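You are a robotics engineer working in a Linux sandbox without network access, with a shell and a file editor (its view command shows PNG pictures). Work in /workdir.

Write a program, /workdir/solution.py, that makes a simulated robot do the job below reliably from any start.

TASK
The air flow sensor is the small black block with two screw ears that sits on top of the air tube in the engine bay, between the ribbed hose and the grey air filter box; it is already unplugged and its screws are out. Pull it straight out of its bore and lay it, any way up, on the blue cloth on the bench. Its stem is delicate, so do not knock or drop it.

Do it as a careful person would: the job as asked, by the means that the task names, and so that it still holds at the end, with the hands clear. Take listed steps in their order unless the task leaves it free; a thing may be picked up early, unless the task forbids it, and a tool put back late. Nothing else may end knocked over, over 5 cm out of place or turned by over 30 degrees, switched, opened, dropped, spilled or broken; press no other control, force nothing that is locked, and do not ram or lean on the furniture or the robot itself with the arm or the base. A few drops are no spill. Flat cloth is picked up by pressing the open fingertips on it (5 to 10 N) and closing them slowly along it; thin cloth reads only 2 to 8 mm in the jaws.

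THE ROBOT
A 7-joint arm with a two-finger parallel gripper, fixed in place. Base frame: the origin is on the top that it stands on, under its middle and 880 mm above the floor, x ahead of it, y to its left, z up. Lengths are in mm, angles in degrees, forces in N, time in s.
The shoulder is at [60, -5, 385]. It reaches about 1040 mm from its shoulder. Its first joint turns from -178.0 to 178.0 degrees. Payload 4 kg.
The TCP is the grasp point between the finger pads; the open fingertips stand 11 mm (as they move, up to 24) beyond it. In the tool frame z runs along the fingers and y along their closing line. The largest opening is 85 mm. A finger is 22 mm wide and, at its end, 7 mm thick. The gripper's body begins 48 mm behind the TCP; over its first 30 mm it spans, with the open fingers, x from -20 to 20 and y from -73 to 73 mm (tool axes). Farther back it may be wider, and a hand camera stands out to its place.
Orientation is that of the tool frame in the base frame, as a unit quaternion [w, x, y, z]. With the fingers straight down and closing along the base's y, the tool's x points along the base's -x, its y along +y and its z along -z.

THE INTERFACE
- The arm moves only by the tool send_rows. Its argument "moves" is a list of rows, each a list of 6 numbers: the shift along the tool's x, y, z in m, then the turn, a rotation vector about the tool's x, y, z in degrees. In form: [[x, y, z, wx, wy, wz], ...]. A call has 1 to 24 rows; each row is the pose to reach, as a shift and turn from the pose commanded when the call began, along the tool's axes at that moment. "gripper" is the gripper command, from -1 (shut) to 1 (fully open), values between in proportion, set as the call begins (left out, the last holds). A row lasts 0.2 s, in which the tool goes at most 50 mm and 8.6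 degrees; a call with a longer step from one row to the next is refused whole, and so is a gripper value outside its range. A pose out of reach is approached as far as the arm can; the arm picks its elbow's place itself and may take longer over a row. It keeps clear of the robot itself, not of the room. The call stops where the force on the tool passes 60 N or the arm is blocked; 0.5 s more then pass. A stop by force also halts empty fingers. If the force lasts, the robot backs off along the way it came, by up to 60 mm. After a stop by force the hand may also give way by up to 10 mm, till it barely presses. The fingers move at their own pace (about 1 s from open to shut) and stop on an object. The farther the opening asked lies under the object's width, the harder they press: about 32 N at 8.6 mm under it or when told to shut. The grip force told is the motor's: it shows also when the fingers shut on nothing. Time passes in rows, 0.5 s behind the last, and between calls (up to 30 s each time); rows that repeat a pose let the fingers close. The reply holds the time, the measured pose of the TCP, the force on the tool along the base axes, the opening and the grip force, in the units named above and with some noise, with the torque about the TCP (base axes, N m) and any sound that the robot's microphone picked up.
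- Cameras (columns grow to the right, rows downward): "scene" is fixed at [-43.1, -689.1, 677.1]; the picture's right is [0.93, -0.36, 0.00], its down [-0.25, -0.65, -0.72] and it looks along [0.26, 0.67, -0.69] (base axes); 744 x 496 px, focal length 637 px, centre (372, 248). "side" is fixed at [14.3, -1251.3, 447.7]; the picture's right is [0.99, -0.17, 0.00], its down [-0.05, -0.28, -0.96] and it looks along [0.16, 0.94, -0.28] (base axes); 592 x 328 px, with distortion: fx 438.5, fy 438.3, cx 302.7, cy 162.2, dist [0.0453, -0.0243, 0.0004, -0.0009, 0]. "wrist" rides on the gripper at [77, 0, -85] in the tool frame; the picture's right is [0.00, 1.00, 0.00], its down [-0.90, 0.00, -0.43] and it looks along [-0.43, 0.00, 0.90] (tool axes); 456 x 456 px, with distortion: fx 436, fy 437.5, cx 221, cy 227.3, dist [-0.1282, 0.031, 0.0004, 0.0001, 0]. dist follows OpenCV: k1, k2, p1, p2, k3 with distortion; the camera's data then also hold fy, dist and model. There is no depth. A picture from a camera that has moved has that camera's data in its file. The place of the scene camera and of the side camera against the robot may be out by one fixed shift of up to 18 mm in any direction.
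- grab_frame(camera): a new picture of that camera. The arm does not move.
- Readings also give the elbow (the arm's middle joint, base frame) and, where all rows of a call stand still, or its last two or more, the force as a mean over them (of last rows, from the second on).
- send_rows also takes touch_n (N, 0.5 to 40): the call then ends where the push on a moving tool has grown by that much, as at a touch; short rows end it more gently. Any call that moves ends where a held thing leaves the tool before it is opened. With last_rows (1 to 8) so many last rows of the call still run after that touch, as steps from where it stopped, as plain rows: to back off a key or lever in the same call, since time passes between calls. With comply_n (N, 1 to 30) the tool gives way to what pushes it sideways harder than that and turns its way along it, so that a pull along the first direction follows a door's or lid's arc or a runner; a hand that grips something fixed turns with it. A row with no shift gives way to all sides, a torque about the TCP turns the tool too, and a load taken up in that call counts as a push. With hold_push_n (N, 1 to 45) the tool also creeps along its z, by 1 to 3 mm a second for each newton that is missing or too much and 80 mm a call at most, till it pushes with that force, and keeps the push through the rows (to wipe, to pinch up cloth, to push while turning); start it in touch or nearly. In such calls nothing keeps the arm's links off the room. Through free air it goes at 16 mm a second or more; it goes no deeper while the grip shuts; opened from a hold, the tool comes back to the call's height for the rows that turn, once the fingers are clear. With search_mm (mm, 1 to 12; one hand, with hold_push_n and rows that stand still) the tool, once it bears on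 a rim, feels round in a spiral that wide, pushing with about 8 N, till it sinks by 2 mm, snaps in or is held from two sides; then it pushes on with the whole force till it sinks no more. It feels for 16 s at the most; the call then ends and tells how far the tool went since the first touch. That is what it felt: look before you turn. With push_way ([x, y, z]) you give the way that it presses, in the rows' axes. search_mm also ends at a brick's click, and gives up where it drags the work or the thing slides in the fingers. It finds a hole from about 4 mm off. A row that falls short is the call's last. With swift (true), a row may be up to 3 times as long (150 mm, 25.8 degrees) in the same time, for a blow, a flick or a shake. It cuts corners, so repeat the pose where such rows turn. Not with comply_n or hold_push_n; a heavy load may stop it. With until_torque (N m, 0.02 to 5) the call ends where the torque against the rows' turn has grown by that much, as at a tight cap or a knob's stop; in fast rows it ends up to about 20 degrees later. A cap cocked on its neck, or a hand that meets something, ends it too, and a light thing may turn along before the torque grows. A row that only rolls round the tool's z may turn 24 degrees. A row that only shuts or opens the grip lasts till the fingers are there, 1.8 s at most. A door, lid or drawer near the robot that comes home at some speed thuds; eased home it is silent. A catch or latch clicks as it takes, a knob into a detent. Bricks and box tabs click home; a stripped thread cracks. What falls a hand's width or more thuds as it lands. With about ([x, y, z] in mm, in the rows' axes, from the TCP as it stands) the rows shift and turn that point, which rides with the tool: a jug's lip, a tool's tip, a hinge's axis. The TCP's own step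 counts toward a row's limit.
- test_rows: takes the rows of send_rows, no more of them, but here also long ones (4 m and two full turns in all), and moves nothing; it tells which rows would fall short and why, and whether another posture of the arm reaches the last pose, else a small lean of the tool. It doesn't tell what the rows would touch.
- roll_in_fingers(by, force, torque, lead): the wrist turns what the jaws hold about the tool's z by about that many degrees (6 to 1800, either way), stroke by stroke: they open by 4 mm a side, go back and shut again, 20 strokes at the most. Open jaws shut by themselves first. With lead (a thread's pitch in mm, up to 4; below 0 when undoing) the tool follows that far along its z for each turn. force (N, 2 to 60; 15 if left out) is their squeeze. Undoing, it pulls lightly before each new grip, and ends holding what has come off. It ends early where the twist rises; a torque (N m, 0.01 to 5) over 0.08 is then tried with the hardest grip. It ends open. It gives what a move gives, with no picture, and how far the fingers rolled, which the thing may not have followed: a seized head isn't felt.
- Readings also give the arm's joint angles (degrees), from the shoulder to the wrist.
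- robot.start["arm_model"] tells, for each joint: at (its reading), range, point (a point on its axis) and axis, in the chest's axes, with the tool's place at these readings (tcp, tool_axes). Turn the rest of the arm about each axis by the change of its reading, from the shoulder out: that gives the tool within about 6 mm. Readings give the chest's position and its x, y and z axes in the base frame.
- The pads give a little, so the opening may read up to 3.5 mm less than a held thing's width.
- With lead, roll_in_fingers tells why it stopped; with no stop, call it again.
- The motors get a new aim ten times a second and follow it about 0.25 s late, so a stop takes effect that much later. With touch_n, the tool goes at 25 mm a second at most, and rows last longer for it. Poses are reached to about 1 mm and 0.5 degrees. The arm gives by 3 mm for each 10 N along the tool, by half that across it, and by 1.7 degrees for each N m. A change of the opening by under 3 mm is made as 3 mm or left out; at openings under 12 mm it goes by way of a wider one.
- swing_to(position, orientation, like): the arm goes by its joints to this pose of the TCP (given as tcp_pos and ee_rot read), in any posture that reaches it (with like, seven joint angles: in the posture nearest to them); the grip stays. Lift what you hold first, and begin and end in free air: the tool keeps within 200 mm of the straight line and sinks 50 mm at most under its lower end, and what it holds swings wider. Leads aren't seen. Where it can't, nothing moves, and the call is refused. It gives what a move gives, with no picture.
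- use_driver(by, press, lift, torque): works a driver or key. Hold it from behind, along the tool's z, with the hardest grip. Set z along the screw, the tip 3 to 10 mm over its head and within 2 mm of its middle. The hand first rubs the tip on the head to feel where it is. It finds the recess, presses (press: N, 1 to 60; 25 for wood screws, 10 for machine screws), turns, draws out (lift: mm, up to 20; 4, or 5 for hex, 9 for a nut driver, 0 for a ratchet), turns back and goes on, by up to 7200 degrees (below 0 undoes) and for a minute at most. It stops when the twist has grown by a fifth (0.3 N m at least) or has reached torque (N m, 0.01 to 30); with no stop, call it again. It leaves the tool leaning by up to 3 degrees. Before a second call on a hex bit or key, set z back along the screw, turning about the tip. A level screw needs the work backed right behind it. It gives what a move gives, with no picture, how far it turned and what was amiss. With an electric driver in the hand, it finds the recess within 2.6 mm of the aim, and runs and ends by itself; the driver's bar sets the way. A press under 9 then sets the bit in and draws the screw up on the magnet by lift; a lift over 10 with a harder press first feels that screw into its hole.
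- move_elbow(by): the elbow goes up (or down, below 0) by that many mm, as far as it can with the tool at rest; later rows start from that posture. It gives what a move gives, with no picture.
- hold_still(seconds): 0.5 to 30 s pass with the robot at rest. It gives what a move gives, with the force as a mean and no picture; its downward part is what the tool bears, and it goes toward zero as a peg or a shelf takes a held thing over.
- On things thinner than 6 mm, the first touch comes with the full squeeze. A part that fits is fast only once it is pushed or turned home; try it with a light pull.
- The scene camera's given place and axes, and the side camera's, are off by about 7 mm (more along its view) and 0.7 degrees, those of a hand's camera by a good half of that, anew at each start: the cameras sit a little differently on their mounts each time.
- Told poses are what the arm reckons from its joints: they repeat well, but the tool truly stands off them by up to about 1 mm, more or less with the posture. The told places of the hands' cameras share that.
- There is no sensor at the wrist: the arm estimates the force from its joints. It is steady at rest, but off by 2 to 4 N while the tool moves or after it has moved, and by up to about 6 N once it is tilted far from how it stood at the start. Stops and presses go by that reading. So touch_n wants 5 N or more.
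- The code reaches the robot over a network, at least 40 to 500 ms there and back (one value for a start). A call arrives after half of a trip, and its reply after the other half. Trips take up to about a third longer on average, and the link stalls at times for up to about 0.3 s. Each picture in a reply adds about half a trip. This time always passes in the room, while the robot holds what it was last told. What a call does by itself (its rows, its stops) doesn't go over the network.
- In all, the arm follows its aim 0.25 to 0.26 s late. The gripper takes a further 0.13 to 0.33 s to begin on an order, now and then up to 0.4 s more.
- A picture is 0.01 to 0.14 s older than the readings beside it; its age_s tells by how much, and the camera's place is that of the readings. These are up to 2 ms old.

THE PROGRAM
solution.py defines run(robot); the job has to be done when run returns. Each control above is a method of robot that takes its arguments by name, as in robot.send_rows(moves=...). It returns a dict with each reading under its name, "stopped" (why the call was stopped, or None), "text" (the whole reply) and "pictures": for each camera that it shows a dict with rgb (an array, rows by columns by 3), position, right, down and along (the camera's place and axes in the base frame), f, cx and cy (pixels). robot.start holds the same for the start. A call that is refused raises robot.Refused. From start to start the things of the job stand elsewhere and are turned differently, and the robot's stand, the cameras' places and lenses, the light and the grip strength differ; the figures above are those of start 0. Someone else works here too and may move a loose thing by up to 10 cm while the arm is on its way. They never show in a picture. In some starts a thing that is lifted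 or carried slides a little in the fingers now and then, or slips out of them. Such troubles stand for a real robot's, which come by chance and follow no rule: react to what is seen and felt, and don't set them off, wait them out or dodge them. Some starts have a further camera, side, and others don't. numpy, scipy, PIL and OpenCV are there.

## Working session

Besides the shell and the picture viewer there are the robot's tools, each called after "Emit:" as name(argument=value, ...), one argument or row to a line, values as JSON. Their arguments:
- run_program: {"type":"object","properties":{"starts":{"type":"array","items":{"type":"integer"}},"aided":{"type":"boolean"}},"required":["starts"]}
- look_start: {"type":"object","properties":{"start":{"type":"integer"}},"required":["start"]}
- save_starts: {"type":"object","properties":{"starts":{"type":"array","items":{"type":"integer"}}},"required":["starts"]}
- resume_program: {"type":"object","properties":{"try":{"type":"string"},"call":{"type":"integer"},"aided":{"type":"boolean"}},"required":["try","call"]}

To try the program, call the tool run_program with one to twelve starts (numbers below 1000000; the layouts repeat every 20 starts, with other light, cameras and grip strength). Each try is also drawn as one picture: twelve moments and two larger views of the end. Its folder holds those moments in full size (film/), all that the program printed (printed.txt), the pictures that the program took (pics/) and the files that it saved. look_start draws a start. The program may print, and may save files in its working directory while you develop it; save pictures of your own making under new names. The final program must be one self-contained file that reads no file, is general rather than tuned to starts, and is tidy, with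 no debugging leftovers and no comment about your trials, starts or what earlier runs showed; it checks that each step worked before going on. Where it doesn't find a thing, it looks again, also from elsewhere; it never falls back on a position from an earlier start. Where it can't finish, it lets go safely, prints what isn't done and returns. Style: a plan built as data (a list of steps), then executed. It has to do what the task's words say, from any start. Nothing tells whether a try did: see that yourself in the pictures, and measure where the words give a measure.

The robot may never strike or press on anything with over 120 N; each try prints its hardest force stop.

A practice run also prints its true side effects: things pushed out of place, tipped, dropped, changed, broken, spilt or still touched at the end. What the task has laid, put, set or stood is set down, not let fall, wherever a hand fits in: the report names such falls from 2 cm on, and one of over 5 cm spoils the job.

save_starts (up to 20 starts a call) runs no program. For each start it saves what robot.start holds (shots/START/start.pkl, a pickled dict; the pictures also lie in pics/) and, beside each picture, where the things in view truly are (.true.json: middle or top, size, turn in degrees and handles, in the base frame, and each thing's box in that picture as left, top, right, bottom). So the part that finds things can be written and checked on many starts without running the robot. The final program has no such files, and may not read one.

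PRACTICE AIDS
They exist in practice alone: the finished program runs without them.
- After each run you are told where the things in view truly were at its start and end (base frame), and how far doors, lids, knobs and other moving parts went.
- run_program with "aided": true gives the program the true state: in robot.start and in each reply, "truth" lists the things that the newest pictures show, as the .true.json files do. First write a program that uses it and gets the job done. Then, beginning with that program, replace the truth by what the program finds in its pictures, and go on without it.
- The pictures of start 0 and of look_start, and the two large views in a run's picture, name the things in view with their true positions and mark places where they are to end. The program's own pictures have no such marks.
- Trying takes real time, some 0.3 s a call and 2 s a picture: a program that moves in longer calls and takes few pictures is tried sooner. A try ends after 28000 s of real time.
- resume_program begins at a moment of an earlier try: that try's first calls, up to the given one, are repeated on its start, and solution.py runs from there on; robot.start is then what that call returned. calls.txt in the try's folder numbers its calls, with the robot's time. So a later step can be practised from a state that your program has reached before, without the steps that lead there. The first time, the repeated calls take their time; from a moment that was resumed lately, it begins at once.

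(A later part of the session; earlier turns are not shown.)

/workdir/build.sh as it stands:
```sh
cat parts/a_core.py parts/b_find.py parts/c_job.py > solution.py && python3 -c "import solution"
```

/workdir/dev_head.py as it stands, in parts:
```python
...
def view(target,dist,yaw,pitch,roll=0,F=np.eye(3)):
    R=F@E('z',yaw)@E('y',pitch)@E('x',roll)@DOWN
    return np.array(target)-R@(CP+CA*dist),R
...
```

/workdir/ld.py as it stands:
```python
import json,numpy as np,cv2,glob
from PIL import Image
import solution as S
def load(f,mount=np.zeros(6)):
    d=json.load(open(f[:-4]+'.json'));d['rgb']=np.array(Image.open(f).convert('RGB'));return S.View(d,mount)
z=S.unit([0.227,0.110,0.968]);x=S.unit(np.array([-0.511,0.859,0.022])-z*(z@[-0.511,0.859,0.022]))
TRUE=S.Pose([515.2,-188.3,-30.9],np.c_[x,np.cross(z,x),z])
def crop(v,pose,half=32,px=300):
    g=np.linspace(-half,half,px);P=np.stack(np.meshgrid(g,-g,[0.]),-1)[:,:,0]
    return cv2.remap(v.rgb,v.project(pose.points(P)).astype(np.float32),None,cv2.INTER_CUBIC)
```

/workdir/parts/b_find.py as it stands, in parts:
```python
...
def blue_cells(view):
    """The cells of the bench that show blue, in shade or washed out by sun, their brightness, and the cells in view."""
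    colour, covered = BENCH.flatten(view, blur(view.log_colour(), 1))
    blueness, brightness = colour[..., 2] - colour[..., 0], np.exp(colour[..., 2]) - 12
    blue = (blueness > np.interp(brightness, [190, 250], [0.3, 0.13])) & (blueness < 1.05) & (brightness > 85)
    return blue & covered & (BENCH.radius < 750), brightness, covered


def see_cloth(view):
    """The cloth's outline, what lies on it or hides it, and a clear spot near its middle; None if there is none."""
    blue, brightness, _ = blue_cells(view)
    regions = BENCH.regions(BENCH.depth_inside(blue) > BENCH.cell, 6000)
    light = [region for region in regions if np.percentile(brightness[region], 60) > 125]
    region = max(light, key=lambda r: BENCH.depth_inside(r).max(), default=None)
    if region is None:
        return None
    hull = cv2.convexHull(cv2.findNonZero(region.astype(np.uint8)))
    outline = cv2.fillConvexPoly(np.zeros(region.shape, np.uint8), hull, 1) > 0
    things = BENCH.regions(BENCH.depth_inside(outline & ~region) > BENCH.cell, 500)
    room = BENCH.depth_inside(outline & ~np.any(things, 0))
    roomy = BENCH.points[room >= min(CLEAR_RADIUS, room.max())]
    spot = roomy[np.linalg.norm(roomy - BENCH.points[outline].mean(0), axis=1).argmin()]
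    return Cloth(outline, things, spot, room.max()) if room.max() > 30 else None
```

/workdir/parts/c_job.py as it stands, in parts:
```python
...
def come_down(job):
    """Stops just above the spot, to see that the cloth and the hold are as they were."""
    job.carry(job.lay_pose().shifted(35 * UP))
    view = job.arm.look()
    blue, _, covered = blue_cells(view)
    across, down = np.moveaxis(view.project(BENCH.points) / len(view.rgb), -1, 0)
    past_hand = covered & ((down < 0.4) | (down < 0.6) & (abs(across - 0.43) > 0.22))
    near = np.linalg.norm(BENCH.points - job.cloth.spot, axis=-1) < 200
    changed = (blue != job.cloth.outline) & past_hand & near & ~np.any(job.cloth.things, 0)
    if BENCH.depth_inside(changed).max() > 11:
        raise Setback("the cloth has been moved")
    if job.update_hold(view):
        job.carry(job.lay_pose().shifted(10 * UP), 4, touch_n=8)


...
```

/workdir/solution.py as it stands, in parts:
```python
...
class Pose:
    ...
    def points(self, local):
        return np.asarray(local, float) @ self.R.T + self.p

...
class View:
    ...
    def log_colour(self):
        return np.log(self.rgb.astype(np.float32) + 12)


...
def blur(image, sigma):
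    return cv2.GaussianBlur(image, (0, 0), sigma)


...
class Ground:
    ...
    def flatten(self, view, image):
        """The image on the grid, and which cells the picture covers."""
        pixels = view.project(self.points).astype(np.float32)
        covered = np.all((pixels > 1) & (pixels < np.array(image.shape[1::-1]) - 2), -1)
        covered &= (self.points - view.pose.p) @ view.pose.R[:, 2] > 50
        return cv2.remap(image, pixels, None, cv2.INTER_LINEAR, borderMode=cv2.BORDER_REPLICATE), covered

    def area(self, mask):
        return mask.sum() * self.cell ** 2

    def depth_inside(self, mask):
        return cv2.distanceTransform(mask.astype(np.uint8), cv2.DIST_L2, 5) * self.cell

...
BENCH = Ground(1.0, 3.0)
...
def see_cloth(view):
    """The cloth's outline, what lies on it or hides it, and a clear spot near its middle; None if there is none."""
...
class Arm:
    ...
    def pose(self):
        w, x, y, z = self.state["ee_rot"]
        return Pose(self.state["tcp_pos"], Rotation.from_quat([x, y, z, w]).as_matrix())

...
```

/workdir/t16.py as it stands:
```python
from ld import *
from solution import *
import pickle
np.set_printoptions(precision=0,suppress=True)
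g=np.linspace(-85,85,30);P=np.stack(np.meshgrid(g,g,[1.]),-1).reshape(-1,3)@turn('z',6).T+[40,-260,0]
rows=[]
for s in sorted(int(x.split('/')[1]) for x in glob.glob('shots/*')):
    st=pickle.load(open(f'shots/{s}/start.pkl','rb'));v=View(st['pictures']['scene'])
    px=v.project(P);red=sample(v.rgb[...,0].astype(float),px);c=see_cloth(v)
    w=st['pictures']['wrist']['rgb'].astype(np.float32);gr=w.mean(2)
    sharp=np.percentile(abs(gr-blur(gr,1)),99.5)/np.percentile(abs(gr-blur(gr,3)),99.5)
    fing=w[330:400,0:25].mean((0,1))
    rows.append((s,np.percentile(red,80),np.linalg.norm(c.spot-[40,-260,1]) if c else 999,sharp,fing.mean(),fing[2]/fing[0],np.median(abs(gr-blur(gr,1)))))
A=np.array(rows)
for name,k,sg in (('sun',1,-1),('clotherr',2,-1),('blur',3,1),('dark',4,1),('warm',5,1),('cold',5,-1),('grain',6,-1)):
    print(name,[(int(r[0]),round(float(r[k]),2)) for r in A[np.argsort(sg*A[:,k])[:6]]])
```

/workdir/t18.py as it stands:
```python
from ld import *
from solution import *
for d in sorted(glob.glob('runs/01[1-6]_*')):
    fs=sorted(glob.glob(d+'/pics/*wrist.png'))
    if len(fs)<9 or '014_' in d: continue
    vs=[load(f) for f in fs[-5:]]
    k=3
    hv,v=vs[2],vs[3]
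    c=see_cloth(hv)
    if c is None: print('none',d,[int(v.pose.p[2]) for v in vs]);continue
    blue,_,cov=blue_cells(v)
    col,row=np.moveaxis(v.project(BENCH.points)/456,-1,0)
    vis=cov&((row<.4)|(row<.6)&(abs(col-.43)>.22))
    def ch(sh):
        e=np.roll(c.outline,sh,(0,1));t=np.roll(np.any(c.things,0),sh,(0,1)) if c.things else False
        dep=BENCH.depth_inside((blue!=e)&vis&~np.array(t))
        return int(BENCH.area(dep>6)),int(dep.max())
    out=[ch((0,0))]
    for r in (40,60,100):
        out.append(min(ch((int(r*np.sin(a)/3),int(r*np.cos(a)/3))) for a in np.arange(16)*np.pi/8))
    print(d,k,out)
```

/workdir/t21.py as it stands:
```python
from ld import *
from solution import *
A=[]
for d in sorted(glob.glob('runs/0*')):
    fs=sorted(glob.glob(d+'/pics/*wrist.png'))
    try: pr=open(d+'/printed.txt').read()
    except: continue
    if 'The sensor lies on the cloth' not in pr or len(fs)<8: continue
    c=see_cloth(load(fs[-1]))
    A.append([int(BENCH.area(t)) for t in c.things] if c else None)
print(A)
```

Emit:
run_program(
  starts=[883652,994773,15894,26915,37036,48157,59278,60399],
)

```text
start 883652: the program ran to its end; ended at 95 s after 37 calls; force stops 0; side effects: none; picture: runs/020_start883652/film.png
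truly, at the start (base frame, mm): air flow sensor middle [509.0, -192.0, -61.0], turned -59.0 degrees; shop cloth middle [40.0, -260.0, 1.0], its own corners [[-69.0, -172.0, 1.0], [-48.0, -369.0, 1.0], [150.0, -349.0, 3.0], [129.0, -150.0, 1.0]], 100% lying open; spray button middle [625.0, -393.0, 138.0], slid to -0.0 (shut 0.0, open 3.0); sensor cleaner can middle [625.0, -393.0, 37.0], turned -133.0 degrees; cross-head screwdriver middle [219.0, -442.0, 13.0], turned -104.0 degrees; fuse box lid middle [649.0, -388.0, -75.0], turned -90.0 degrees; sensor wiring plug middle [548.0, -130.0, -63.0], turned -79.0 degrees; sensor wire middle [587.0, -137.0, -81.0]; sensor wire middle [587.0, -136.0, -81.0]; sensor wire middle [588.0, -135.0, -81.0]
truly, at the end (base frame, mm): air flow sensor middle [49.0, -261.0, 16.0], turned 144.0 degrees; shop cloth middle [40.0, -260.0, 1.0], its own corners [[-69.0, -171.0, 1.0], [-48.0, -369.0, 1.0], [150.0, -349.0, 3.0], [129.0, -150.0, 1.0]], 100% lying open; cross-head screwdriver middle [219.0, -442.0, 13.0], turned -104.0 degrees
truly, parts that move: spray button slides from 0 (shut) to 3 (open) mm: -0 at the start, -0 to -0 on the way, -0 at the end; plug latch turns from 0 (shut) to 9 (open) degrees: -0 at the start, -0 to -0 on the way, -0 at the end
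The sensor lies on the cloth and the hand is clear.

start 994773: the program ran to its end; ended at 94 s after 36 calls; force stops 0; side effects: none; picture: runs/020_start994773/film.png
truly, at the start (base frame, mm): air flow sensor middle [509.0, -192.0, -61.0], turned -59.0 degrees; shop cloth middle [40.0, -260.0, 1.0], its own corners [[-69.0, -172.0, 1.0], [-48.0, -369.0, 1.0], [150.0, -349.0, 3.0], [129.0, -150.0, 1.0]], 100% lying open; cross-head screwdriver middle [219.0, -408.0, 13.0], turned -104.0 degrees; pliers middle [138.0, -685.0, 8.0], turned 80.0 degrees; torch middle [20.0, -765.0, 22.0], turned -78.0 degrees; spray can cap middle [250.0, -800.0, 25.0], turned -90.0 degrees
truly, at the end (base frame, mm): air flow sensor middle [48.0, -263.0, 16.0], turned 144.0 degrees; shop cloth middle [40.0, -260.0, 1.0], its own corners [[-69.0, -172.0, 1.0], [-48.0, -369.0, 1.0], [150.0, -349.0, 3.0], [129.0, -150.0, 1.0]], 100% lying open; cross-head screwdriver middle [219.0, -408.0, 13.0], turned -104.0 degrees
truly, parts that move: plug latch turns from 0 (shut) to 9 (open) degrees: -0 at the start, -0 to -0 on the way, -0 at the end; spray button slides from 0 (shut) to 3 (open) mm: -0 at the start, -0 to -0 on the way, -0 at the end
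The sensor lies on the cloth and the hand is clear.

start 15894: the program ran to its end; ended at 102 s after 35 calls; force stops 0; side effects: none; picture: runs/020_start15894/film.png
truly, at the start (base frame, mm): air flow sensor middle [509.0, -192.0, -61.0], turned -59.0 degrees; shop cloth middle [40.0, -260.0, 1.0], its own corners [[-69.0, -172.0, 1.0], [-48.0, -369.0, 1.0], [150.0, -349.0, 3.0], [129.0, -150.0, 1.0]], 100% lying open; cross-head screwdriver middle [219.0, -445.0, 13.0], turned -104.0 degrees; pliers middle [138.0, -722.0, 8.0], turned 80.0 degrees; torch middle [20.0, -802.0, 22.0], turned -78.0 degrees; spray can cap middle [250.0, -800.0, 25.0], turned -90.0 degrees; cross-head screwdriver middle [-58.0, -790.0, 13.0], turned -82.0 degrees
truly, at the end (base frame, mm): air flow sensor middle [47.0, -262.0, 16.0], turned 145.0 degrees; shop cloth middle [44.0, -260.0, 1.0], its own corners [[-64.0, -170.0, 1.0], [-45.0, -368.0, 1.0], [153.0, -350.0, 3.0], [134.0, -151.0, 1.0]], 100% lying open; cross-head screwdriver middle [219.0, -445.0, 13.0], turned -104.0 degrees
truly, parts that move: plug latch turns from 0 (shut) to 9 (open) degrees: -0 at the start, -0 to -0 on the way, -0 at the end; spray button slides from 0 (shut) to 3 (open) mm: -0 at the start, -0 to -0 on the way, -0 at the end
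The sensor lies on the cloth and the hand is clear.

start 26915: the program ran to its end; ended at 133 s after 56 calls; force stops 0; side effects: none; picture: runs/020_start26915/film.png
truly, at the start (base frame, mm): air flow sensor middle [509.0, -192.0, -61.0], turned -59.0 degrees; shop cloth middle [40.0, -260.0, 1.0], its own corners [[-69.0, -172.0, 1.0], [-48.0, -369.0, 1.0], [150.0, -349.0, 3.0], [129.0, -150.0, 1.0]], 100% lying open; spray button middle [625.0, -392.0, 138.0], slid to -0.0 (shut 0.0, open 3.0); plug latch middle [555.0, -126.0, -59.0], turned to -0.0 degrees (shut 0.0, open 9.0); sensor wiring plug middle [548.0, -130.0, -63.0], turned -79.0 degrees; sensor cleaner can middle [625.0, -393.0, 37.0], turned -133.0 degrees; sensor wire middle [587.0, -137.0, -81.0]; sensor wire middle [587.0, -136.0, -81.0]; sensor wire middle [588.0, -134.0, -81.0]; cross-head screw middle [210.0, -30.0, 23.0], turned -90.0 degrees; steel parts dish middle [210.0, -10.0, 21.0], turned -90.0 degrees; cross-head screw middle [210.0, 10.0, 23.0], turned -90.0 degrees; fuse box lid middle [649.0, -388.0, -75.0], turned -90.0 degrees; cross-head screwdriver middle [274.0, -323.0, 13.0], turned -104.0 degrees
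truly, at the end (base frame, mm): air flow sensor middle [48.0, -262.0, 16.0], turned 144.0 degrees; shop cloth middle [40.0, -260.0, 1.0], its own corners [[-69.0, -172.0, 1.0], [-48.0, -369.0, 1.0], [150.0, -349.0, 3.0], [129.0, -150.0, 1.0]], 100% lying open
truly, parts that move: spray button slides from 0 (shut) to 3 (open) mm: -0 at the start, -0 to -0 on the way, -0 at the end; plug latch turns from 0 (shut) to 9 (open) degrees: -0 at the start, -0 to -0 on the way, -0 at the end
Could not carry it to the cloth: no clear spot on the cloth is to be seen.
The sensor lies on the cloth and the hand is clear.

start 37036: the program ran to its end; ended at 87 s after 37 calls; force stops 0; side effects: none; picture: runs/020_start37036/film.png
truly, at the start (base frame, mm): air flow sensor middle [509.0, -192.0, -61.0], turned -59.0 degrees; shop cloth middle [40.0, -260.0, 1.0], its own corners [[-69.0, -172.0, 1.0], [-48.0, -369.0, 1.0], [150.0, -349.0, 3.0], [129.0, -150.0, 1.0]], 100% lying open; spray button middle [625.0, -392.0, 138.0], slid to -0.0 (shut 0.0, open 3.0); sensor cleaner can middle [625.0, -393.0, 37.0], turned -133.0 degrees; plug latch middle [555.0, -126.0, -59.0], turned to -0.0 degrees (shut 0.0, open 9.0); sensor wiring plug middle [548.0, -130.0, -63.0], turned -79.0 degrees; fuse box lid middle [649.0, -388.0, -75.0], turned -90.0 degrees; sensor wire middle [587.0, -137.0, -81.0]; sensor wire middle [587.0, -136.0, -81.0]; sensor wire middle [588.0, -134.0, -81.0]; cross-head screwdriver middle [219.0, -453.0, 13.0], turned -104.0 degrees; cross-head screw middle [210.0, -30.0, 23.0], turned -90.0 degrees; steel parts dish middle [210.0, -10.0, 21.0], turned -90.0 degrees; cross-head screw middle [210.0, 10.0, 23.0], turned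 -90.0 degrees
truly, at the end (base frame, mm): air flow sensor middle [48.0, -262.0, 16.0], turned 146.0 degrees; shop cloth middle [41.0, -259.0, 1.0], its own corners [[-68.0, -170.0, 1.0], [-47.0, -368.0, 1.0], [150.0, -349.0, 3.0], [130.0, -150.0, 1.0]], 100% lying open
truly, parts that move: spray button slides from 0 (shut) to 3 (open) mm: -0 at the start, -0 to -0 on the way, -0 at the end; plug latch turns from 0 (shut) to 9 (open) degrees: -0 at the start, -0 to -0 on the way, -0 at the end
The sensor lies on the cloth and the hand is clear.

start 48157: the program ran to its end; ended at 100 s after 36 calls; force stops 0; side effects: none; picture: runs/020_start48157/film.png
truly, at the start (base frame, mm): air flow sensor middle [509.0, -192.0, -61.0], turned -59.0 degrees; shop cloth middle [40.0, -260.0, 1.0], its own corners [[-69.0, -172.0, 1.0], [-48.0, -369.0, 1.0], [150.0, -349.0, 3.0], [129.0, -150.0, 1.0]], 100% lying open; cross-head screw middle [210.0, -30.0, 23.0], turned -90.0 degrees; cross-head screw middle [210.0, 10.0, 23.0], turned -90.0 degrees; steel parts dish middle [210.0, -10.0, 21.0], turned -90.0 degrees; plug latch middle [555.0, -126.0, -59.0], turned to -0.0 degrees (shut 0.0, open 9.0); sensor wiring plug middle [548.0, -130.0, -63.0], turned -79.0 degrees; sensor wire middle [588.0, -135.0, -81.0]; sensor wire middle [587.0, -136.0, -81.0]; sensor wire middle [587.0, -137.0, -81.0]; oil filler cap middle [675.0, 170.0, -30.0], turned -90.0 degrees; spray button middle [625.0, -393.0, 138.0], slid to -0.0 (shut 0.0, open 3.0)
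truly, at the end (base frame, mm): air flow sensor middle [51.0, -262.0, 16.0], turned 145.0 degrees; shop cloth middle [40.0, -260.0, 1.0], its own corners [[-69.0, -172.0, 1.0], [-48.0, -369.0, 1.0], [150.0, -349.0, 3.0], [129.0, -150.0, 1.0]], 100% lying open; cross-head screwdriver middle [219.0, -365.0, 13.0], turned -104.0 degrees
truly, parts that move: plug latch turns from 0 (shut) to 9 (open) degrees: -0 at the start, -0 to -0 on the way, -0 at the end; spray button slides from 0 (shut) to 3 (open) mm: -0 at the start, -0 to -0 on the way, -0 at the end
The sensor lies on the cloth and the hand is clear.

start 59278: the program ran to its end; ended at 96 s after 37 calls; force stops 0; side effects: none; picture: runs/020_start59278/film.png
truly, at the start (base frame, mm): air flow sensor middle [509.0, -192.0, -61.0], turned -59.0 degrees; shop cloth middle [40.0, -260.0, 1.0], its own corners [[-69.0, -172.0, 1.0], [-48.0, -369.0, 1.0], [150.0, -349.0, 3.0], [129.0, -150.0, 1.0]], 100% lying open; cross-head screwdriver middle [219.0, -414.0, 13.0], turned -104.0 degrees; pliers middle [138.0, -691.0, 8.0], turned 80.0 degrees
truly, at the end (base frame, mm): air flow sensor middle [47.0, -261.0, 16.0], turned 144.0 degrees; shop cloth middle [40.0, -260.0, 1.0], its own corners [[-69.0, -172.0, 1.0], [-48.0, -369.0, 1.0], [150.0, -349.0, 3.0], [129.0, -150.0, 1.0]], 100% lying open; cross-head screwdriver middle [219.0, -414.0, 13.0], turned -104.0 degrees
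truly, parts that move: plug latch turns from 0 (shut) to 9 (open) degrees: -0 at the start, -0 to -0 on the way, -0 at the end; spray button slides from 0 (shut) to 3 (open) mm: -0 at the start, -0 to -0 on the way, -0 at the end
The sensor lies on the cloth and the hand is clear.

start 60399: the program ran to its end; ended at 87 s after 37 calls; force stops 0; side effects: none; picture: runs/020_start60399/film.png
truly, at the start (base frame, mm): air flow sensor middle [509.0, -192.0, -61.0], turned -59.0 degrees; shop cloth middle [40.0, -260.0, 1.0], its own corners [[-69.0, -172.0, 1.0], [-48.0, -369.0, 1.0], [150.0, -349.0, 3.0], [129.0, -150.0, 1.0]], 100% lying open; cross-head screwdriver middle [219.0, -291.0, 13.0], turned -104.0 degrees; pliers middle [138.0, -568.0, 8.0], turned 80.0 degrees; torch middle [20.0, -648.0, 22.0], turned -78.0 degrees; spray button middle [625.0, -393.0, 138.0], slid to -0.0 (shut 0.0, open 3.0); spray can cap middle [250.0, -800.0, 25.0], turned -90.0 degrees; sensor cleaner can middle [625.0, -393.0, 37.0], turned -133.0 degrees; cross-head screwdriver middle [-58.0, -636.0, 13.0], turned -82.0 degrees
truly, at the end (base frame, mm): air flow sensor middle [47.0, -262.0, 16.0], turned 146.0 degrees; shop cloth middle [40.0, -260.0, 1.0], its own corners [[-69.0, -171.0, 1.0], [-48.0, -369.0, 1.0], [150.0, -349.0, 3.0], [129.0, -150.0, 1.0]], 100% lying open; cross-head screwdriver middle [219.0, -291.0, 13.0], turned -104.0 degrees; cross-head screwdriver middle [-58.0, -636.0, 13.0], turned -82.0 degrees; torch middle [20.0, -648.0, 22.0], turned -78.0 degrees; pliers middle [138.0, -568.0, 8.0], turned 80.0 degrees
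truly, parts that move: spray button slides from 0 (shut) to 3 (open) mm: -0 at the start, -0 to -0 on the way, -0 at the end; plug latch turns from 0 (shut) to 9 (open) degrees: -0 at the start, -0 to -0 on the way, -0 at the end
The sensor lies on the cloth and the hand is clear.
```

View /workdir/runs/019_start217026/film.png

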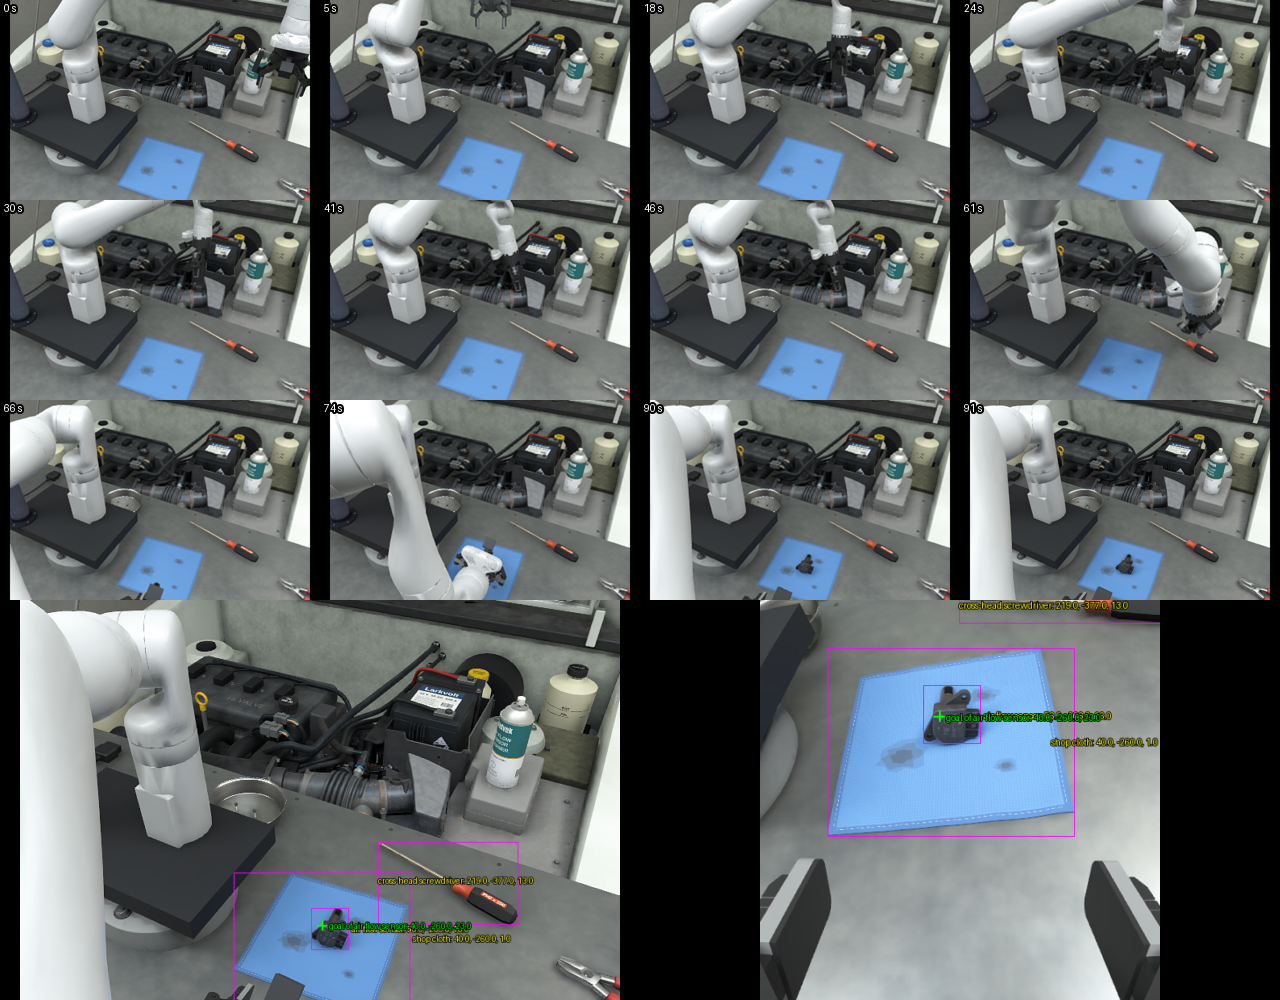

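```bash
cd /workdir && cat runs/020_start26915/calls.txt | tail -36 | tr '\n' ';'; echo; cat > t19.py <<'E'
from ld import *
from solution import *
d='runs/020_start26915/pics/'
fs=[d+'000_scene.png']+[f for f in sorted(glob.glob(d+'*.png')) if int(f.split('/')[-1][:3])>30]
ims=[]
for f in fs:
    v=load(f);c=see_cloth(v)
    print(f,v.pose.p.round(),c and (c.spot,c.room,[BENCH.area(t) for t in c.things]))
    ims.append(cv2.resize(v.rgb,(400,400 if 'wrist' in f else 400)))
while len(ims)%4: ims.append(ims[0]*0)
Image.fromarray(np.vstack([np.hstack(ims[i:i+4]) for i in range(0,len(ims),4)])).save('pics/cd.png')
E
python3 t19.py
```

```text
21 51.9 s send_rows;22 56.6 s send_rows;23 58.7 s send_rows;24 64.4 s send_rows;25 70.2 s send_rows;26 71.3 s send_rows;27 73.5 s move_elbow;28 73.9 s grab_frame;29 77.7 s send_rows;30 79.1 s move_elbow;31 79.5 s grab_frame;32 82.8 s send_rows;33 84.0 s move_elbow;34 84.4 s grab_frame;35 88.6 s send_rows;36 89.8 s move_elbow;37 90.2 s grab_frame;38 92.9 s grab_frame;39 94.7 s send_rows;40 97.0 s send_rows;41 98.2 s move_elbow;42 98.6 s grab_frame;43 102.3 s send_rows;44 103.5 s move_elbow;45 103.9 s grab_frame;46 107.2 s send_rows;47 108.5 s move_elbow;48 108.9 s grab_frame;49 114.0 s send_rows;50 114.5 s grab_frame;51 119.8 s send_rows;52 124.8 s send_rows;53 126.7 s send_rows;54 129.2 s send_rows;55 131.9 s send_rows;56 132.3 s grab_frame;
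runs/020_start26915/pics/000_scene.png [ 148. -611.  784.] (array([  38., -268.,    1.]), np.float32(98.95349), [])
runs/020_start26915/pics/038_wrist.png [-210. -339.  253.] (array([  68., -223.,    1.]), np.float32(58.725594), [np.float64(5913.0)])
runs/020_start26915/pics/042_wrist.png [-179. -316.  253.] (array([  44., -259.,    1.]), np.float32(78.0), [np.float64(2637.0)])
runs/020_start26915/pics/046_wrist.png [-206. -332.  253.] (array([  14., -196.,    1.]), np.float32(36.0), [np.float64(12267.0)])
runs/020_start26915/pics/050_wrist.png [-244. -229.  253.] None
runs/020_start26915/pics/051_scene.png [ 148. -611.  784.] (array([  38., -268.,    1.]), np.float32(98.95349), [])
runs/020_start26915/pics/056_wrist.png [-210. -339.  253.] (array([  56., -211.,    1.]), np.float32(52.772095), [np.float64(7641.0), np.float64(531.0)])
runs/020_start26915/pics/060_wrist.png [-195. -290.  254.] (array([  44., -259.,    1.]), np.float32(86.36279), [np.float64(2097.0)])
runs/020_start26915/pics/063_wrist.png [-206. -332.  253.] (array([  44., -259.,    1.]), np.float32(81.54419), [np.float64(1251.0)])
runs/020_start26915/pics/066_wrist.png [ -20. -297.  177.] (array([ 107., -310.,    1.]), np.float32(41.9535), [np.float64(6642.0)])
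runs/020_start26915/pics/074_wrist.png [-206. -331.  254.] (array([ -16., -232.,    1.]), np.float32(48.0), [np.float64(2412.0)])
```

View /workdir/pics/cd.png

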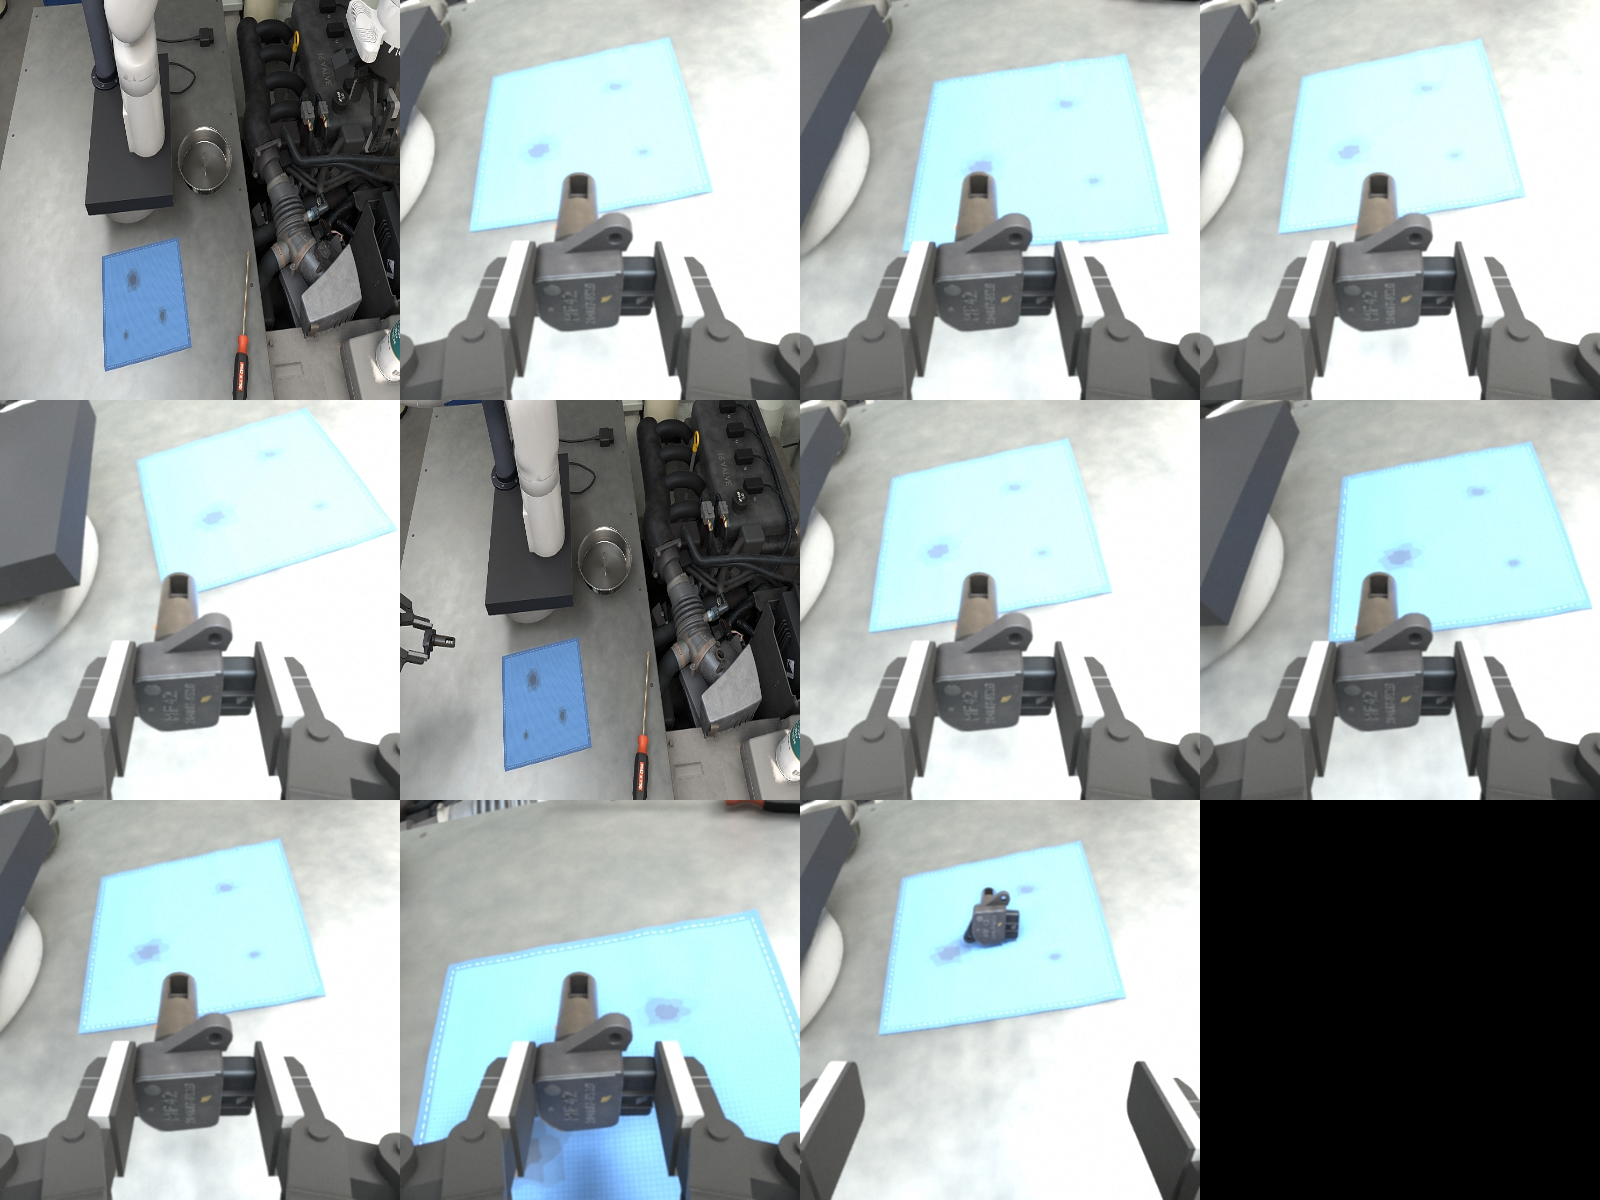

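```bash
cd /workdir && cat > t22.py <<'E'
from ld import *
from solution import *
corn=np.array([[150.0,-349],[129,-150],[-69,-172],[-48,-369]])
px=lambda P:np.int32(np.round((P-BENCH.points[0,0,:2])/3))
M=cv2.fillConvexPoly(np.zeros(BENCH.radius.shape,np.uint8),px(corn),1)>0
inn=BENCH.depth_inside(M)>20;out=(BENCH.depth_inside(~M)>25)&(BENCH.depth_inside(~M)<150)
fs=glob.glob('shots/*/pics/*scene.png')
for d in sorted(glob.glob('runs/0[12]*')):
    w=sorted(glob.glob(d+'/pics/*wrist.png'))
    if len(w)>=9 and '014_' not in d: fs+=w[7:]
R=[]
for f in fs:
    v=load(f);col,cov=BENCH.flatten(v,blur(v.log_colour(),1))
    b=col[...,2]-col[...,0];br=np.exp(col[...,2])-12
    if (inn&cov).sum()<500: continue
    g=cov&(br>85)&(br<245)&(b<.25)&(BENCH.radius<750)
    cast=np.median(b[g])
    mo=out&cov&(br>240);mi=inn&cov&(br>240)
    R.append((f,cast,np.percentile(b[mo],99) if mo.sum()>50 else -1,np.percentile(b[mi],2) if mi.sum()>50 else 9))
print(len(R))
print('bench margin');[print(r[0],np.round(r[1:],3)) for r in sorted(R,key=lambda r:-(r[2]-max(r[1],0)))[:10]]
print('cloth');[print(r[0],np.round(r[1:],3)) for r in sorted(R,key=lambda r:(r[3]-max(r[1],0)))[:14]]
E
python3 t22.py
```

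```text
305
bench margin
runs/011_start1014/pics/043_wrist.png [-0.044  0.05   0.374]
runs/011_start1014/pics/040_wrist.png [-0.027  0.046  0.602]
runs/020_start26915/pics/074_wrist.png [-0.009  0.046  0.185]
runs/020_start26915/pics/060_wrist.png [-0.004  0.046  0.203]
shots/7354/pics/000_scene.png [0.023 0.066 9.   ]
runs/020_start26915/pics/063_wrist.png [-0.01   0.042  0.201]
runs/020_start26915/pics/042_wrist.png [-0.008  0.04   0.138]
runs/020_start26915/pics/038_wrist.png [-0.01   0.038  0.113]
runs/020_start26915/pics/056_wrist.png [-0.01   0.038  0.109]
shots/127/pics/000_scene.png [9.0e-03 4.7e-02 9.0e+00]
cloth
runs/020_start26915/pics/066_wrist.png [-0.011 -1.    -0.   ]
runs/020_start26915/pics/050_wrist.png [0.017 0.027 0.065]
runs/020_start26915/pics/046_wrist.png [-0.01   0.034  0.086]
runs/020_start26915/pics/056_wrist.png [-0.01   0.038  0.109]
runs/020_start26915/pics/038_wrist.png [-0.01   0.038  0.113]
runs/020_start26915/pics/042_wrist.png [-0.008  0.04   0.138]
runs/020_start26915/pics/074_wrist.png [-0.009  0.046  0.185]
shots/7340/pics/000_scene.png [0.013 0.011 0.205]
runs/020_start26915/pics/063_wrist.png [-0.01   0.042  0.201]
runs/020_start26915/pics/060_wrist.png [-0.004  0.046  0.203]
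runs/016_start7340/pics/050_wrist.png [-0.08  -0.01   0.248]
runs/016_start7340/pics/041_wrist.png [-0.082  0.001  0.252]
runs/019_start105905/pics/040_wrist.png [-0.043  0.001  0.28 ]
runs/019_start50300/pics/049_wrist.png [0.018 0.042 0.313]
```

```bash
cd /workdir && python3 - <<'E'
p='parts/b_find.py';s=open(p).read()
old=s[s.index("    blue = (blueness > np.interp"):s.index("def see_cloth")]
new='''    covered &= BENCH.radius < 750
    lit = covered & (brightness > 85)
    cast = np.median([0, *blueness[lit & (brightness < 245) & (blueness < 0.25)]])
    least = np.interp(brightness, [190, 250], [0.3, 0.07 + np.clip(cast, 0, 0.06)])
    return lit & (blueness > least) & (blueness < 1.05), brightness, covered


'''
s=s.replace(old,new).replace("in shade or washed out by sun, their","in shade or washed out by light, their")
open(p,'w').write(s)
E
sh build.sh; python3 t19.py; python3 t21.py; python3 t16.py | sed -n 2p; sed -i "s/runs\/01\[1-6\]_\*/runs\/0[12][0-9]_*/" t18.py; python3 t18.py | awk '{print $1,$3,$4,$6}' | tr '\n' ';'; cat runs/020_start15894/calls.txt | tail -9; ls runs/020_start15894/film
```

```text
runs/020_start26915/pics/000_scene.png [ 148. -611.  784.] (array([  38., -268.,    1.]), np.float32(98.95349), [])
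runs/020_start26915/pics/038_wrist.png [-210. -339.  253.] (array([  44., -259.,    1.]), np.float32(82.772095), [np.float64(1080.0)])
runs/020_start26915/pics/042_wrist.png [-179. -316.  253.] (array([  44., -259.,    1.]), np.float32(78.0), [np.float64(2691.0)])
runs/020_start26915/pics/046_wrist.png [-206. -332.  253.] (array([  44., -259.,    1.]), np.float32(81.54419), [np.float64(1278.0)])
runs/020_start26915/pics/050_wrist.png [-244. -229.  253.] (array([  74., -229.,    1.]), np.float32(60.0), [np.float64(11511.0)])
runs/020_start26915/pics/051_scene.png [ 148. -611.  784.] (array([  38., -268.,    1.]), np.float32(98.95349), [])
runs/020_start26915/pics/056_wrist.png [-210. -339.  253.] (array([  44., -259.,    1.]), np.float32(82.1814), [np.float64(1107.0)])
runs/020_start26915/pics/060_wrist.png [-195. -290.  254.] (array([  44., -259.,    1.]), np.float32(86.95349), [np.float64(2088.0)])
runs/020_start26915/pics/063_wrist.png [-206. -332.  253.] (array([  44., -259.,    1.]), np.float32(81.54419), [np.float64(1215.0)])
runs/020_start26915/pics/066_wrist.png [ -20. -297.  177.] (array([ 107., -304.,    1.]), np.float32(42.0), [np.float64(6588.0)])
runs/020_start26915/pics/074_wrist.png [-206. -331.  254.] (array([ -16., -232.,    1.]), np.float32(48.0), [np.float64(2412.0)])
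[[2547], [2781], [2466], [2250], [2538], [2745], [2916], [2763], [2808], [2817], [2808], [2601], [2799], [2673], [2367], [2664], [2466], [2718], [2880], [2502], [2664], [2718], [2529], [2484], [2646], [3204], [2736], [2466], [2682], [2268], [2511], [2898], [2538], [2727], [2448], [3096], [2745], [2610], [2538], [2376], [2457], [2349], [2700], [2403], [2664], [2475], [2358], [2790], [2493], [2628], [2412], [2214], [2403], [2493], [2367], [2727], [2619]]
clotherr [(136, 47.17), (2036, 42.06), (2023, 41.01), (12, 40.79), (2006, 36.4), (139, 34.93)]
runs/010_start107 [(0, 3), 12),;runs/010_start148 [(0, 6), 16),;runs/010_start169 [(0, 3), 19),;runs/010_start190 [(0, 3), 19),;runs/010_start211 [(0, 3), 18),;runs/010_start232 [(0, 3), 19),;runs/010_start253 [(0, 3), 13),;runs/010_start65 [(0, 3), 18),;runs/010_start86 [(0, 3), 19),;runs/011_start1000 [(0, 6), 16),;runs/011_start1014 [(0, 3), 18),;none [359, 359, 359,;runs/011_start1016 [(0, 6), 16),;runs/011_start1017 [(0, 6), 19),;runs/011_start1019 [(0, 3), 21),;runs/011_start1021 [(0, 3), 19),;runs/011_start1022 [(0, 6), 17),;runs/011_start1023 [(0, 4), 16),;runs/011_start1025 [(0, 4), 21),;runs/011_start1026 [(0, 3), 18),;runs/011_start44 [(0, 3), 15),;runs/015_start1015 [(0, 3), 17),;runs/015_start126 [(0, 3), 18),;runs/015_start130 [(0, 3), 18),;runs/016_start120 [(0, 3), 19),;runs/016_start129 [(0, 3), 18),;runs/016_start136 [(0, 3), 18),;runs/016_start2023 [(0, 3), 18),;runs/016_start2024 [(0, 3), 15),;runs/016_start7340 [(0, 3), 9),;runs/016_start7357 [(0, 3), 21),;runs/017_start1 [(0, 3), 12),;runs/017_start2 [(0, 4), 12),;runs/017_start3 [(0, 6), 21),;runs/017_start5 [(0, 3), 15),;runs/018_start1 [(0, 3), 21),;runs/019_start105905 [(0, 3), 15),;runs/019_start217026 [(0, 3), 16),;runs/019_start328147 [(0, 3), 15),;runs/019_start439268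 [(0, 3), 17),;runs/019_start50300 [(0, 3), 17),;runs/019_start550389 [(0, 3), 16),;runs/019_start61421 [(0, 3), 15),;runs/019_start661410 [(0, 3), 16),;runs/019_start72542 [(0, 3), 16),;runs/019_start772531 [(0, 4), 18),;runs/019_start83663 [(0, 3), 18),;runs/019_start94784 [(0, 3), 19),;runs/020_start15894 [(0, 3), 18),;runs/020_start26915 [(0, 3), 16),;runs/020_start37036 [(0, 3), 12),;runs/020_start48157 [(0, 3), 12),;runs/020_start59278 [(0, 3), 16),;runs/020_start60399 [(0, 3), 15),;runs/020_start883652 [(0, 6), 14),;runs/020_start994773 [(0, 3), 15),;27 76.8 s grab_frame
28 82.3 s send_rows
29 82.8 s grab_frame
30 88.2 s send_rows
31 93.9 s send_rows
32 95.9 s send_rows
33 98.5 s send_rows
34 101.4 s send_rows
35 101.8 s grab_frame
00_0s.png
01_6s.png
02_21s.png
03_28s.png
04_41s.png
05_48s.png
06_60s.png
07_68s.png
08_82s.png
09_88s.png
10_101s.png
11_102s.png
```

View /workdir/runs/020_start15894/film.png

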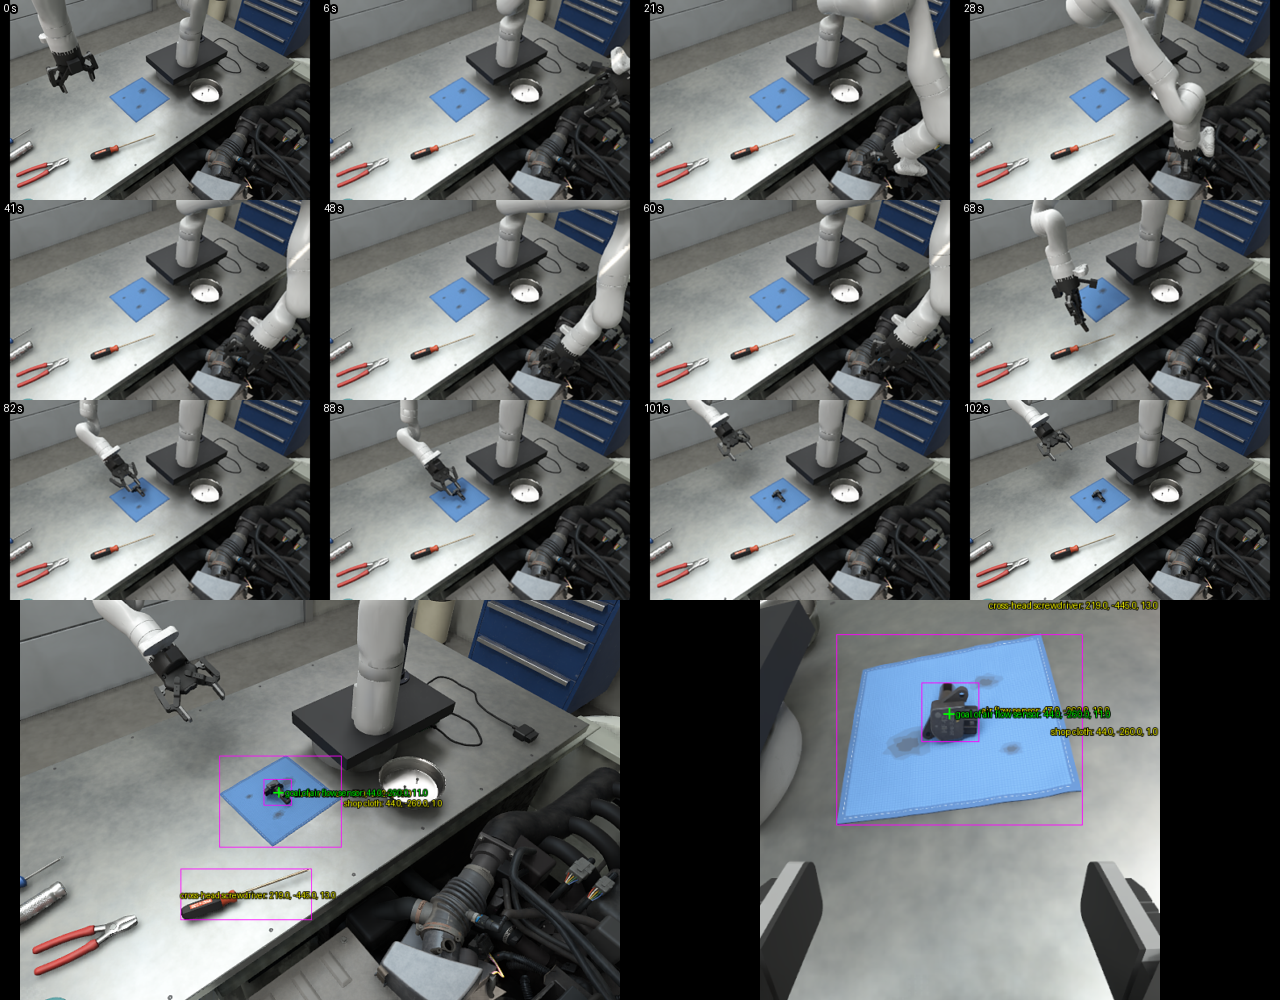

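```bash
cd /workdir && python3 - <<'E'
p='parts/b_find.py';s=open(p).read()
s=s.replace('''    """The cells of the bench that show blue, in shade or washed out by light, their brightness, and the cells in view."""
''','''    """The cells of the bench that show blue, even if paled by strong light; their brightness;
    and the cells whose colour can be told, being in view and not bleached to white."""
''')
old='''    return lit & (blueness > least) & (blueness < 1.05), brightness, covered
'''
new='''    blue = lit & (blueness > least) & (blueness < 1.05)
    return blue, brightness, blue | covered & (brightness < 250)
'''
assert old in s;s=s.replace(old,new)
s=s.replace("    blue, brightness, _ = blue_cells(view)","    blue, brightness, legible = blue_cells(view)")
s=s.replace("BENCH.depth_inside(outline & ~region) > BENCH.cell, 500)","BENCH.depth_inside(outline & legible & ~region) > BENCH.cell, 500)")
open(p,'w').write(s)
p='parts/c_job.py';s=open(p).read()
s=s.replace("    blue, _, covered = blue_cells(view)","    blue, _, legible = blue_cells(view)").replace("past_hand = covered &","past_hand = legible &")
open(p,'w').write(s)
E
sh build.sh; python3 t19.py; python3 t21.py; python3 t16.py | sed -n 2p; python3 t18.py | awk '{print $4,$6}' | tr '\n' ';'; sed -n '/^BENCH/,/^# ---/p' solution.py
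```

```text
runs/020_start26915/pics/000_scene.png [ 148. -611.  784.] (array([  38., -268.,    1.]), np.float32(98.95349), [])
runs/020_start26915/pics/038_wrist.png [-210. -339.  253.] (array([  44., -259.,    1.]), np.float32(82.772095), [np.float64(1080.0)])
runs/020_start26915/pics/042_wrist.png [-179. -316.  253.] (array([  44., -259.,    1.]), np.float32(78.0), [np.float64(2691.0)])
runs/020_start26915/pics/046_wrist.png [-206. -332.  253.] (array([  44., -259.,    1.]), np.float32(81.54419), [np.float64(1278.0)])
runs/020_start26915/pics/050_wrist.png [-244. -229.  253.] (array([  50., -256.,    1.]), np.float32(98.36279), [])
runs/020_start26915/pics/051_scene.png [ 148. -611.  784.] (array([  38., -268.,    1.]), np.float32(98.95349), [])
runs/020_start26915/pics/056_wrist.png [-210. -339.  253.] (array([  44., -259.,    1.]), np.float32(82.1814), [np.float64(1107.0)])
runs/020_start26915/pics/060_wrist.png [-195. -290.  254.] (array([  44., -259.,    1.]), np.float32(86.95349), [np.float64(2088.0)])
runs/020_start26915/pics/063_wrist.png [-206. -332.  253.] (array([  44., -259.,    1.]), np.float32(81.54419), [np.float64(1215.0)])
runs/020_start26915/pics/066_wrist.png [ -20. -297.  177.] (array([ 104., -310.,    1.]), np.float32(45.0), [np.float64(5553.0)])
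runs/020_start26915/pics/074_wrist.png [-206. -331.  254.] (array([ -16., -232.,    1.]), np.float32(48.0), [np.float64(2412.0)])
[[2547], [2781], [2466], [2250], [2538], [2745], [2916], [2763], [2808], [2817], [2808], [2601], [2799], [2673], [2367], [2664], [2466], [2718], [2880], [2502], [2664], [2718], [2529], [2484], [2646], [3204], [2736], [2466], [2682], [2268], [2511], [2898], [2538], [2727], [2448], [3096], [2745], [2610], [2538], [2376], [2457], [2349], [2700], [2403], [2664], [2475], [2358], [2790], [2493], [2628], [2412], [2214], [2403], [2493], [2367], [2727], [2619]]
clotherr [(136, 47.17), (2036, 42.06), (2023, 41.01), (12, 40.79), (2006, 36.4), (139, 34.93)]
3), 12),;6), 16),;3), 19),;3), 19),;3), 18),;3), 19),;3), 13),;3), 18),;3), 19),;6), 16),;3), 18),;359, 359,;6), 16),;6), 19),;3), 21),;3), 19),;6), 17),;4), 16),;4), 21),;3), 18),;3), 15),;3), 17),;3), 18),;3), 18),;3), 19),;3), 18),;3), 18),;3), 18),;3), 15),;3), 9),;3), 21),;3), 12),;4), 12),;6), 21),;3), 15),;3), 21),;3), 15),;3), 16),;3), 15),;3), 17),;3), 17),;3), 16),;3), 15),;3), 16),;3), 16),;4), 18),;3), 18),;3), 19),;3), 18),;3), 16),;3), 12),;3), 12),;3), 16),;3), 15),;6), 14),;3), 15),;BENCH = Ground(1.0, 3.0)
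Cloth = namedtuple("Cloth", "outline things spot room")


def blue_cells(view):
    """The cells of the bench that show blue, even if paled by strong light; their brightness;
    and the cells whose colour can be told, being in view and not bleached to white."""
    colour, covered = BENCH.flatten(view, blur(view.log_colour(), 1))
    blueness, brightness = colour[..., 2] - colour[..., 0], np.exp(colour[..., 2]) - 12
    covered &= BENCH.radius < 750
    lit = covered & (brightness > 85)
    cast = np.median([0, *blueness[lit & (brightness < 245) & (blueness < 0.25)]])
    least = np.interp(brightness, [190, 250], [0.3, 0.07 + np.clip(cast, 0, 0.06)])
    blue = lit & (blueness > least) & (blueness < 1.05)
    return blue, brightness, blue | covered & (brightness < 250)


def see_cloth(view):
    """The cloth's outline, what lies on it or hides it, and a clear spot near its middle; None if there is none."""
    blue, brightness, legible = blue_cells(view)
    regions = BENCH.regions(BENCH.depth_inside(blue) > BENCH.cell, 6000)
    light = [region for region in regions if np.percentile(brightness[region], 60) > 125]
    region = max(light, key=lambda r: BENCH.depth_inside(r).max(), default=None)
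    if region is None:
        return None
    hull = cv2.convexHull(cv2.findNonZero(region.astype(np.uint8)))
    outline = cv2.fillConvexPoly(np.zeros(region.shape, np.uint8), hull, 1) > 0
    things = BENCH.regions(BENCH.depth_inside(outline & legible & ~region) > BENCH.cell, 500)
    room = BENCH.depth_inside(outline & ~np.any(things, 0))
    roomy = BENCH.points[room >= min(CLEAR_RADIUS, room.max())]
    spot = roomy[np.linalg.norm(roomy - BENCH.points[outline].mean(0), axis=1).argmin()]
    return Cloth(outline, things, spot, room.max()) if room.max() > 30 else None


# ---------------------------------------------------------------- the arm
```

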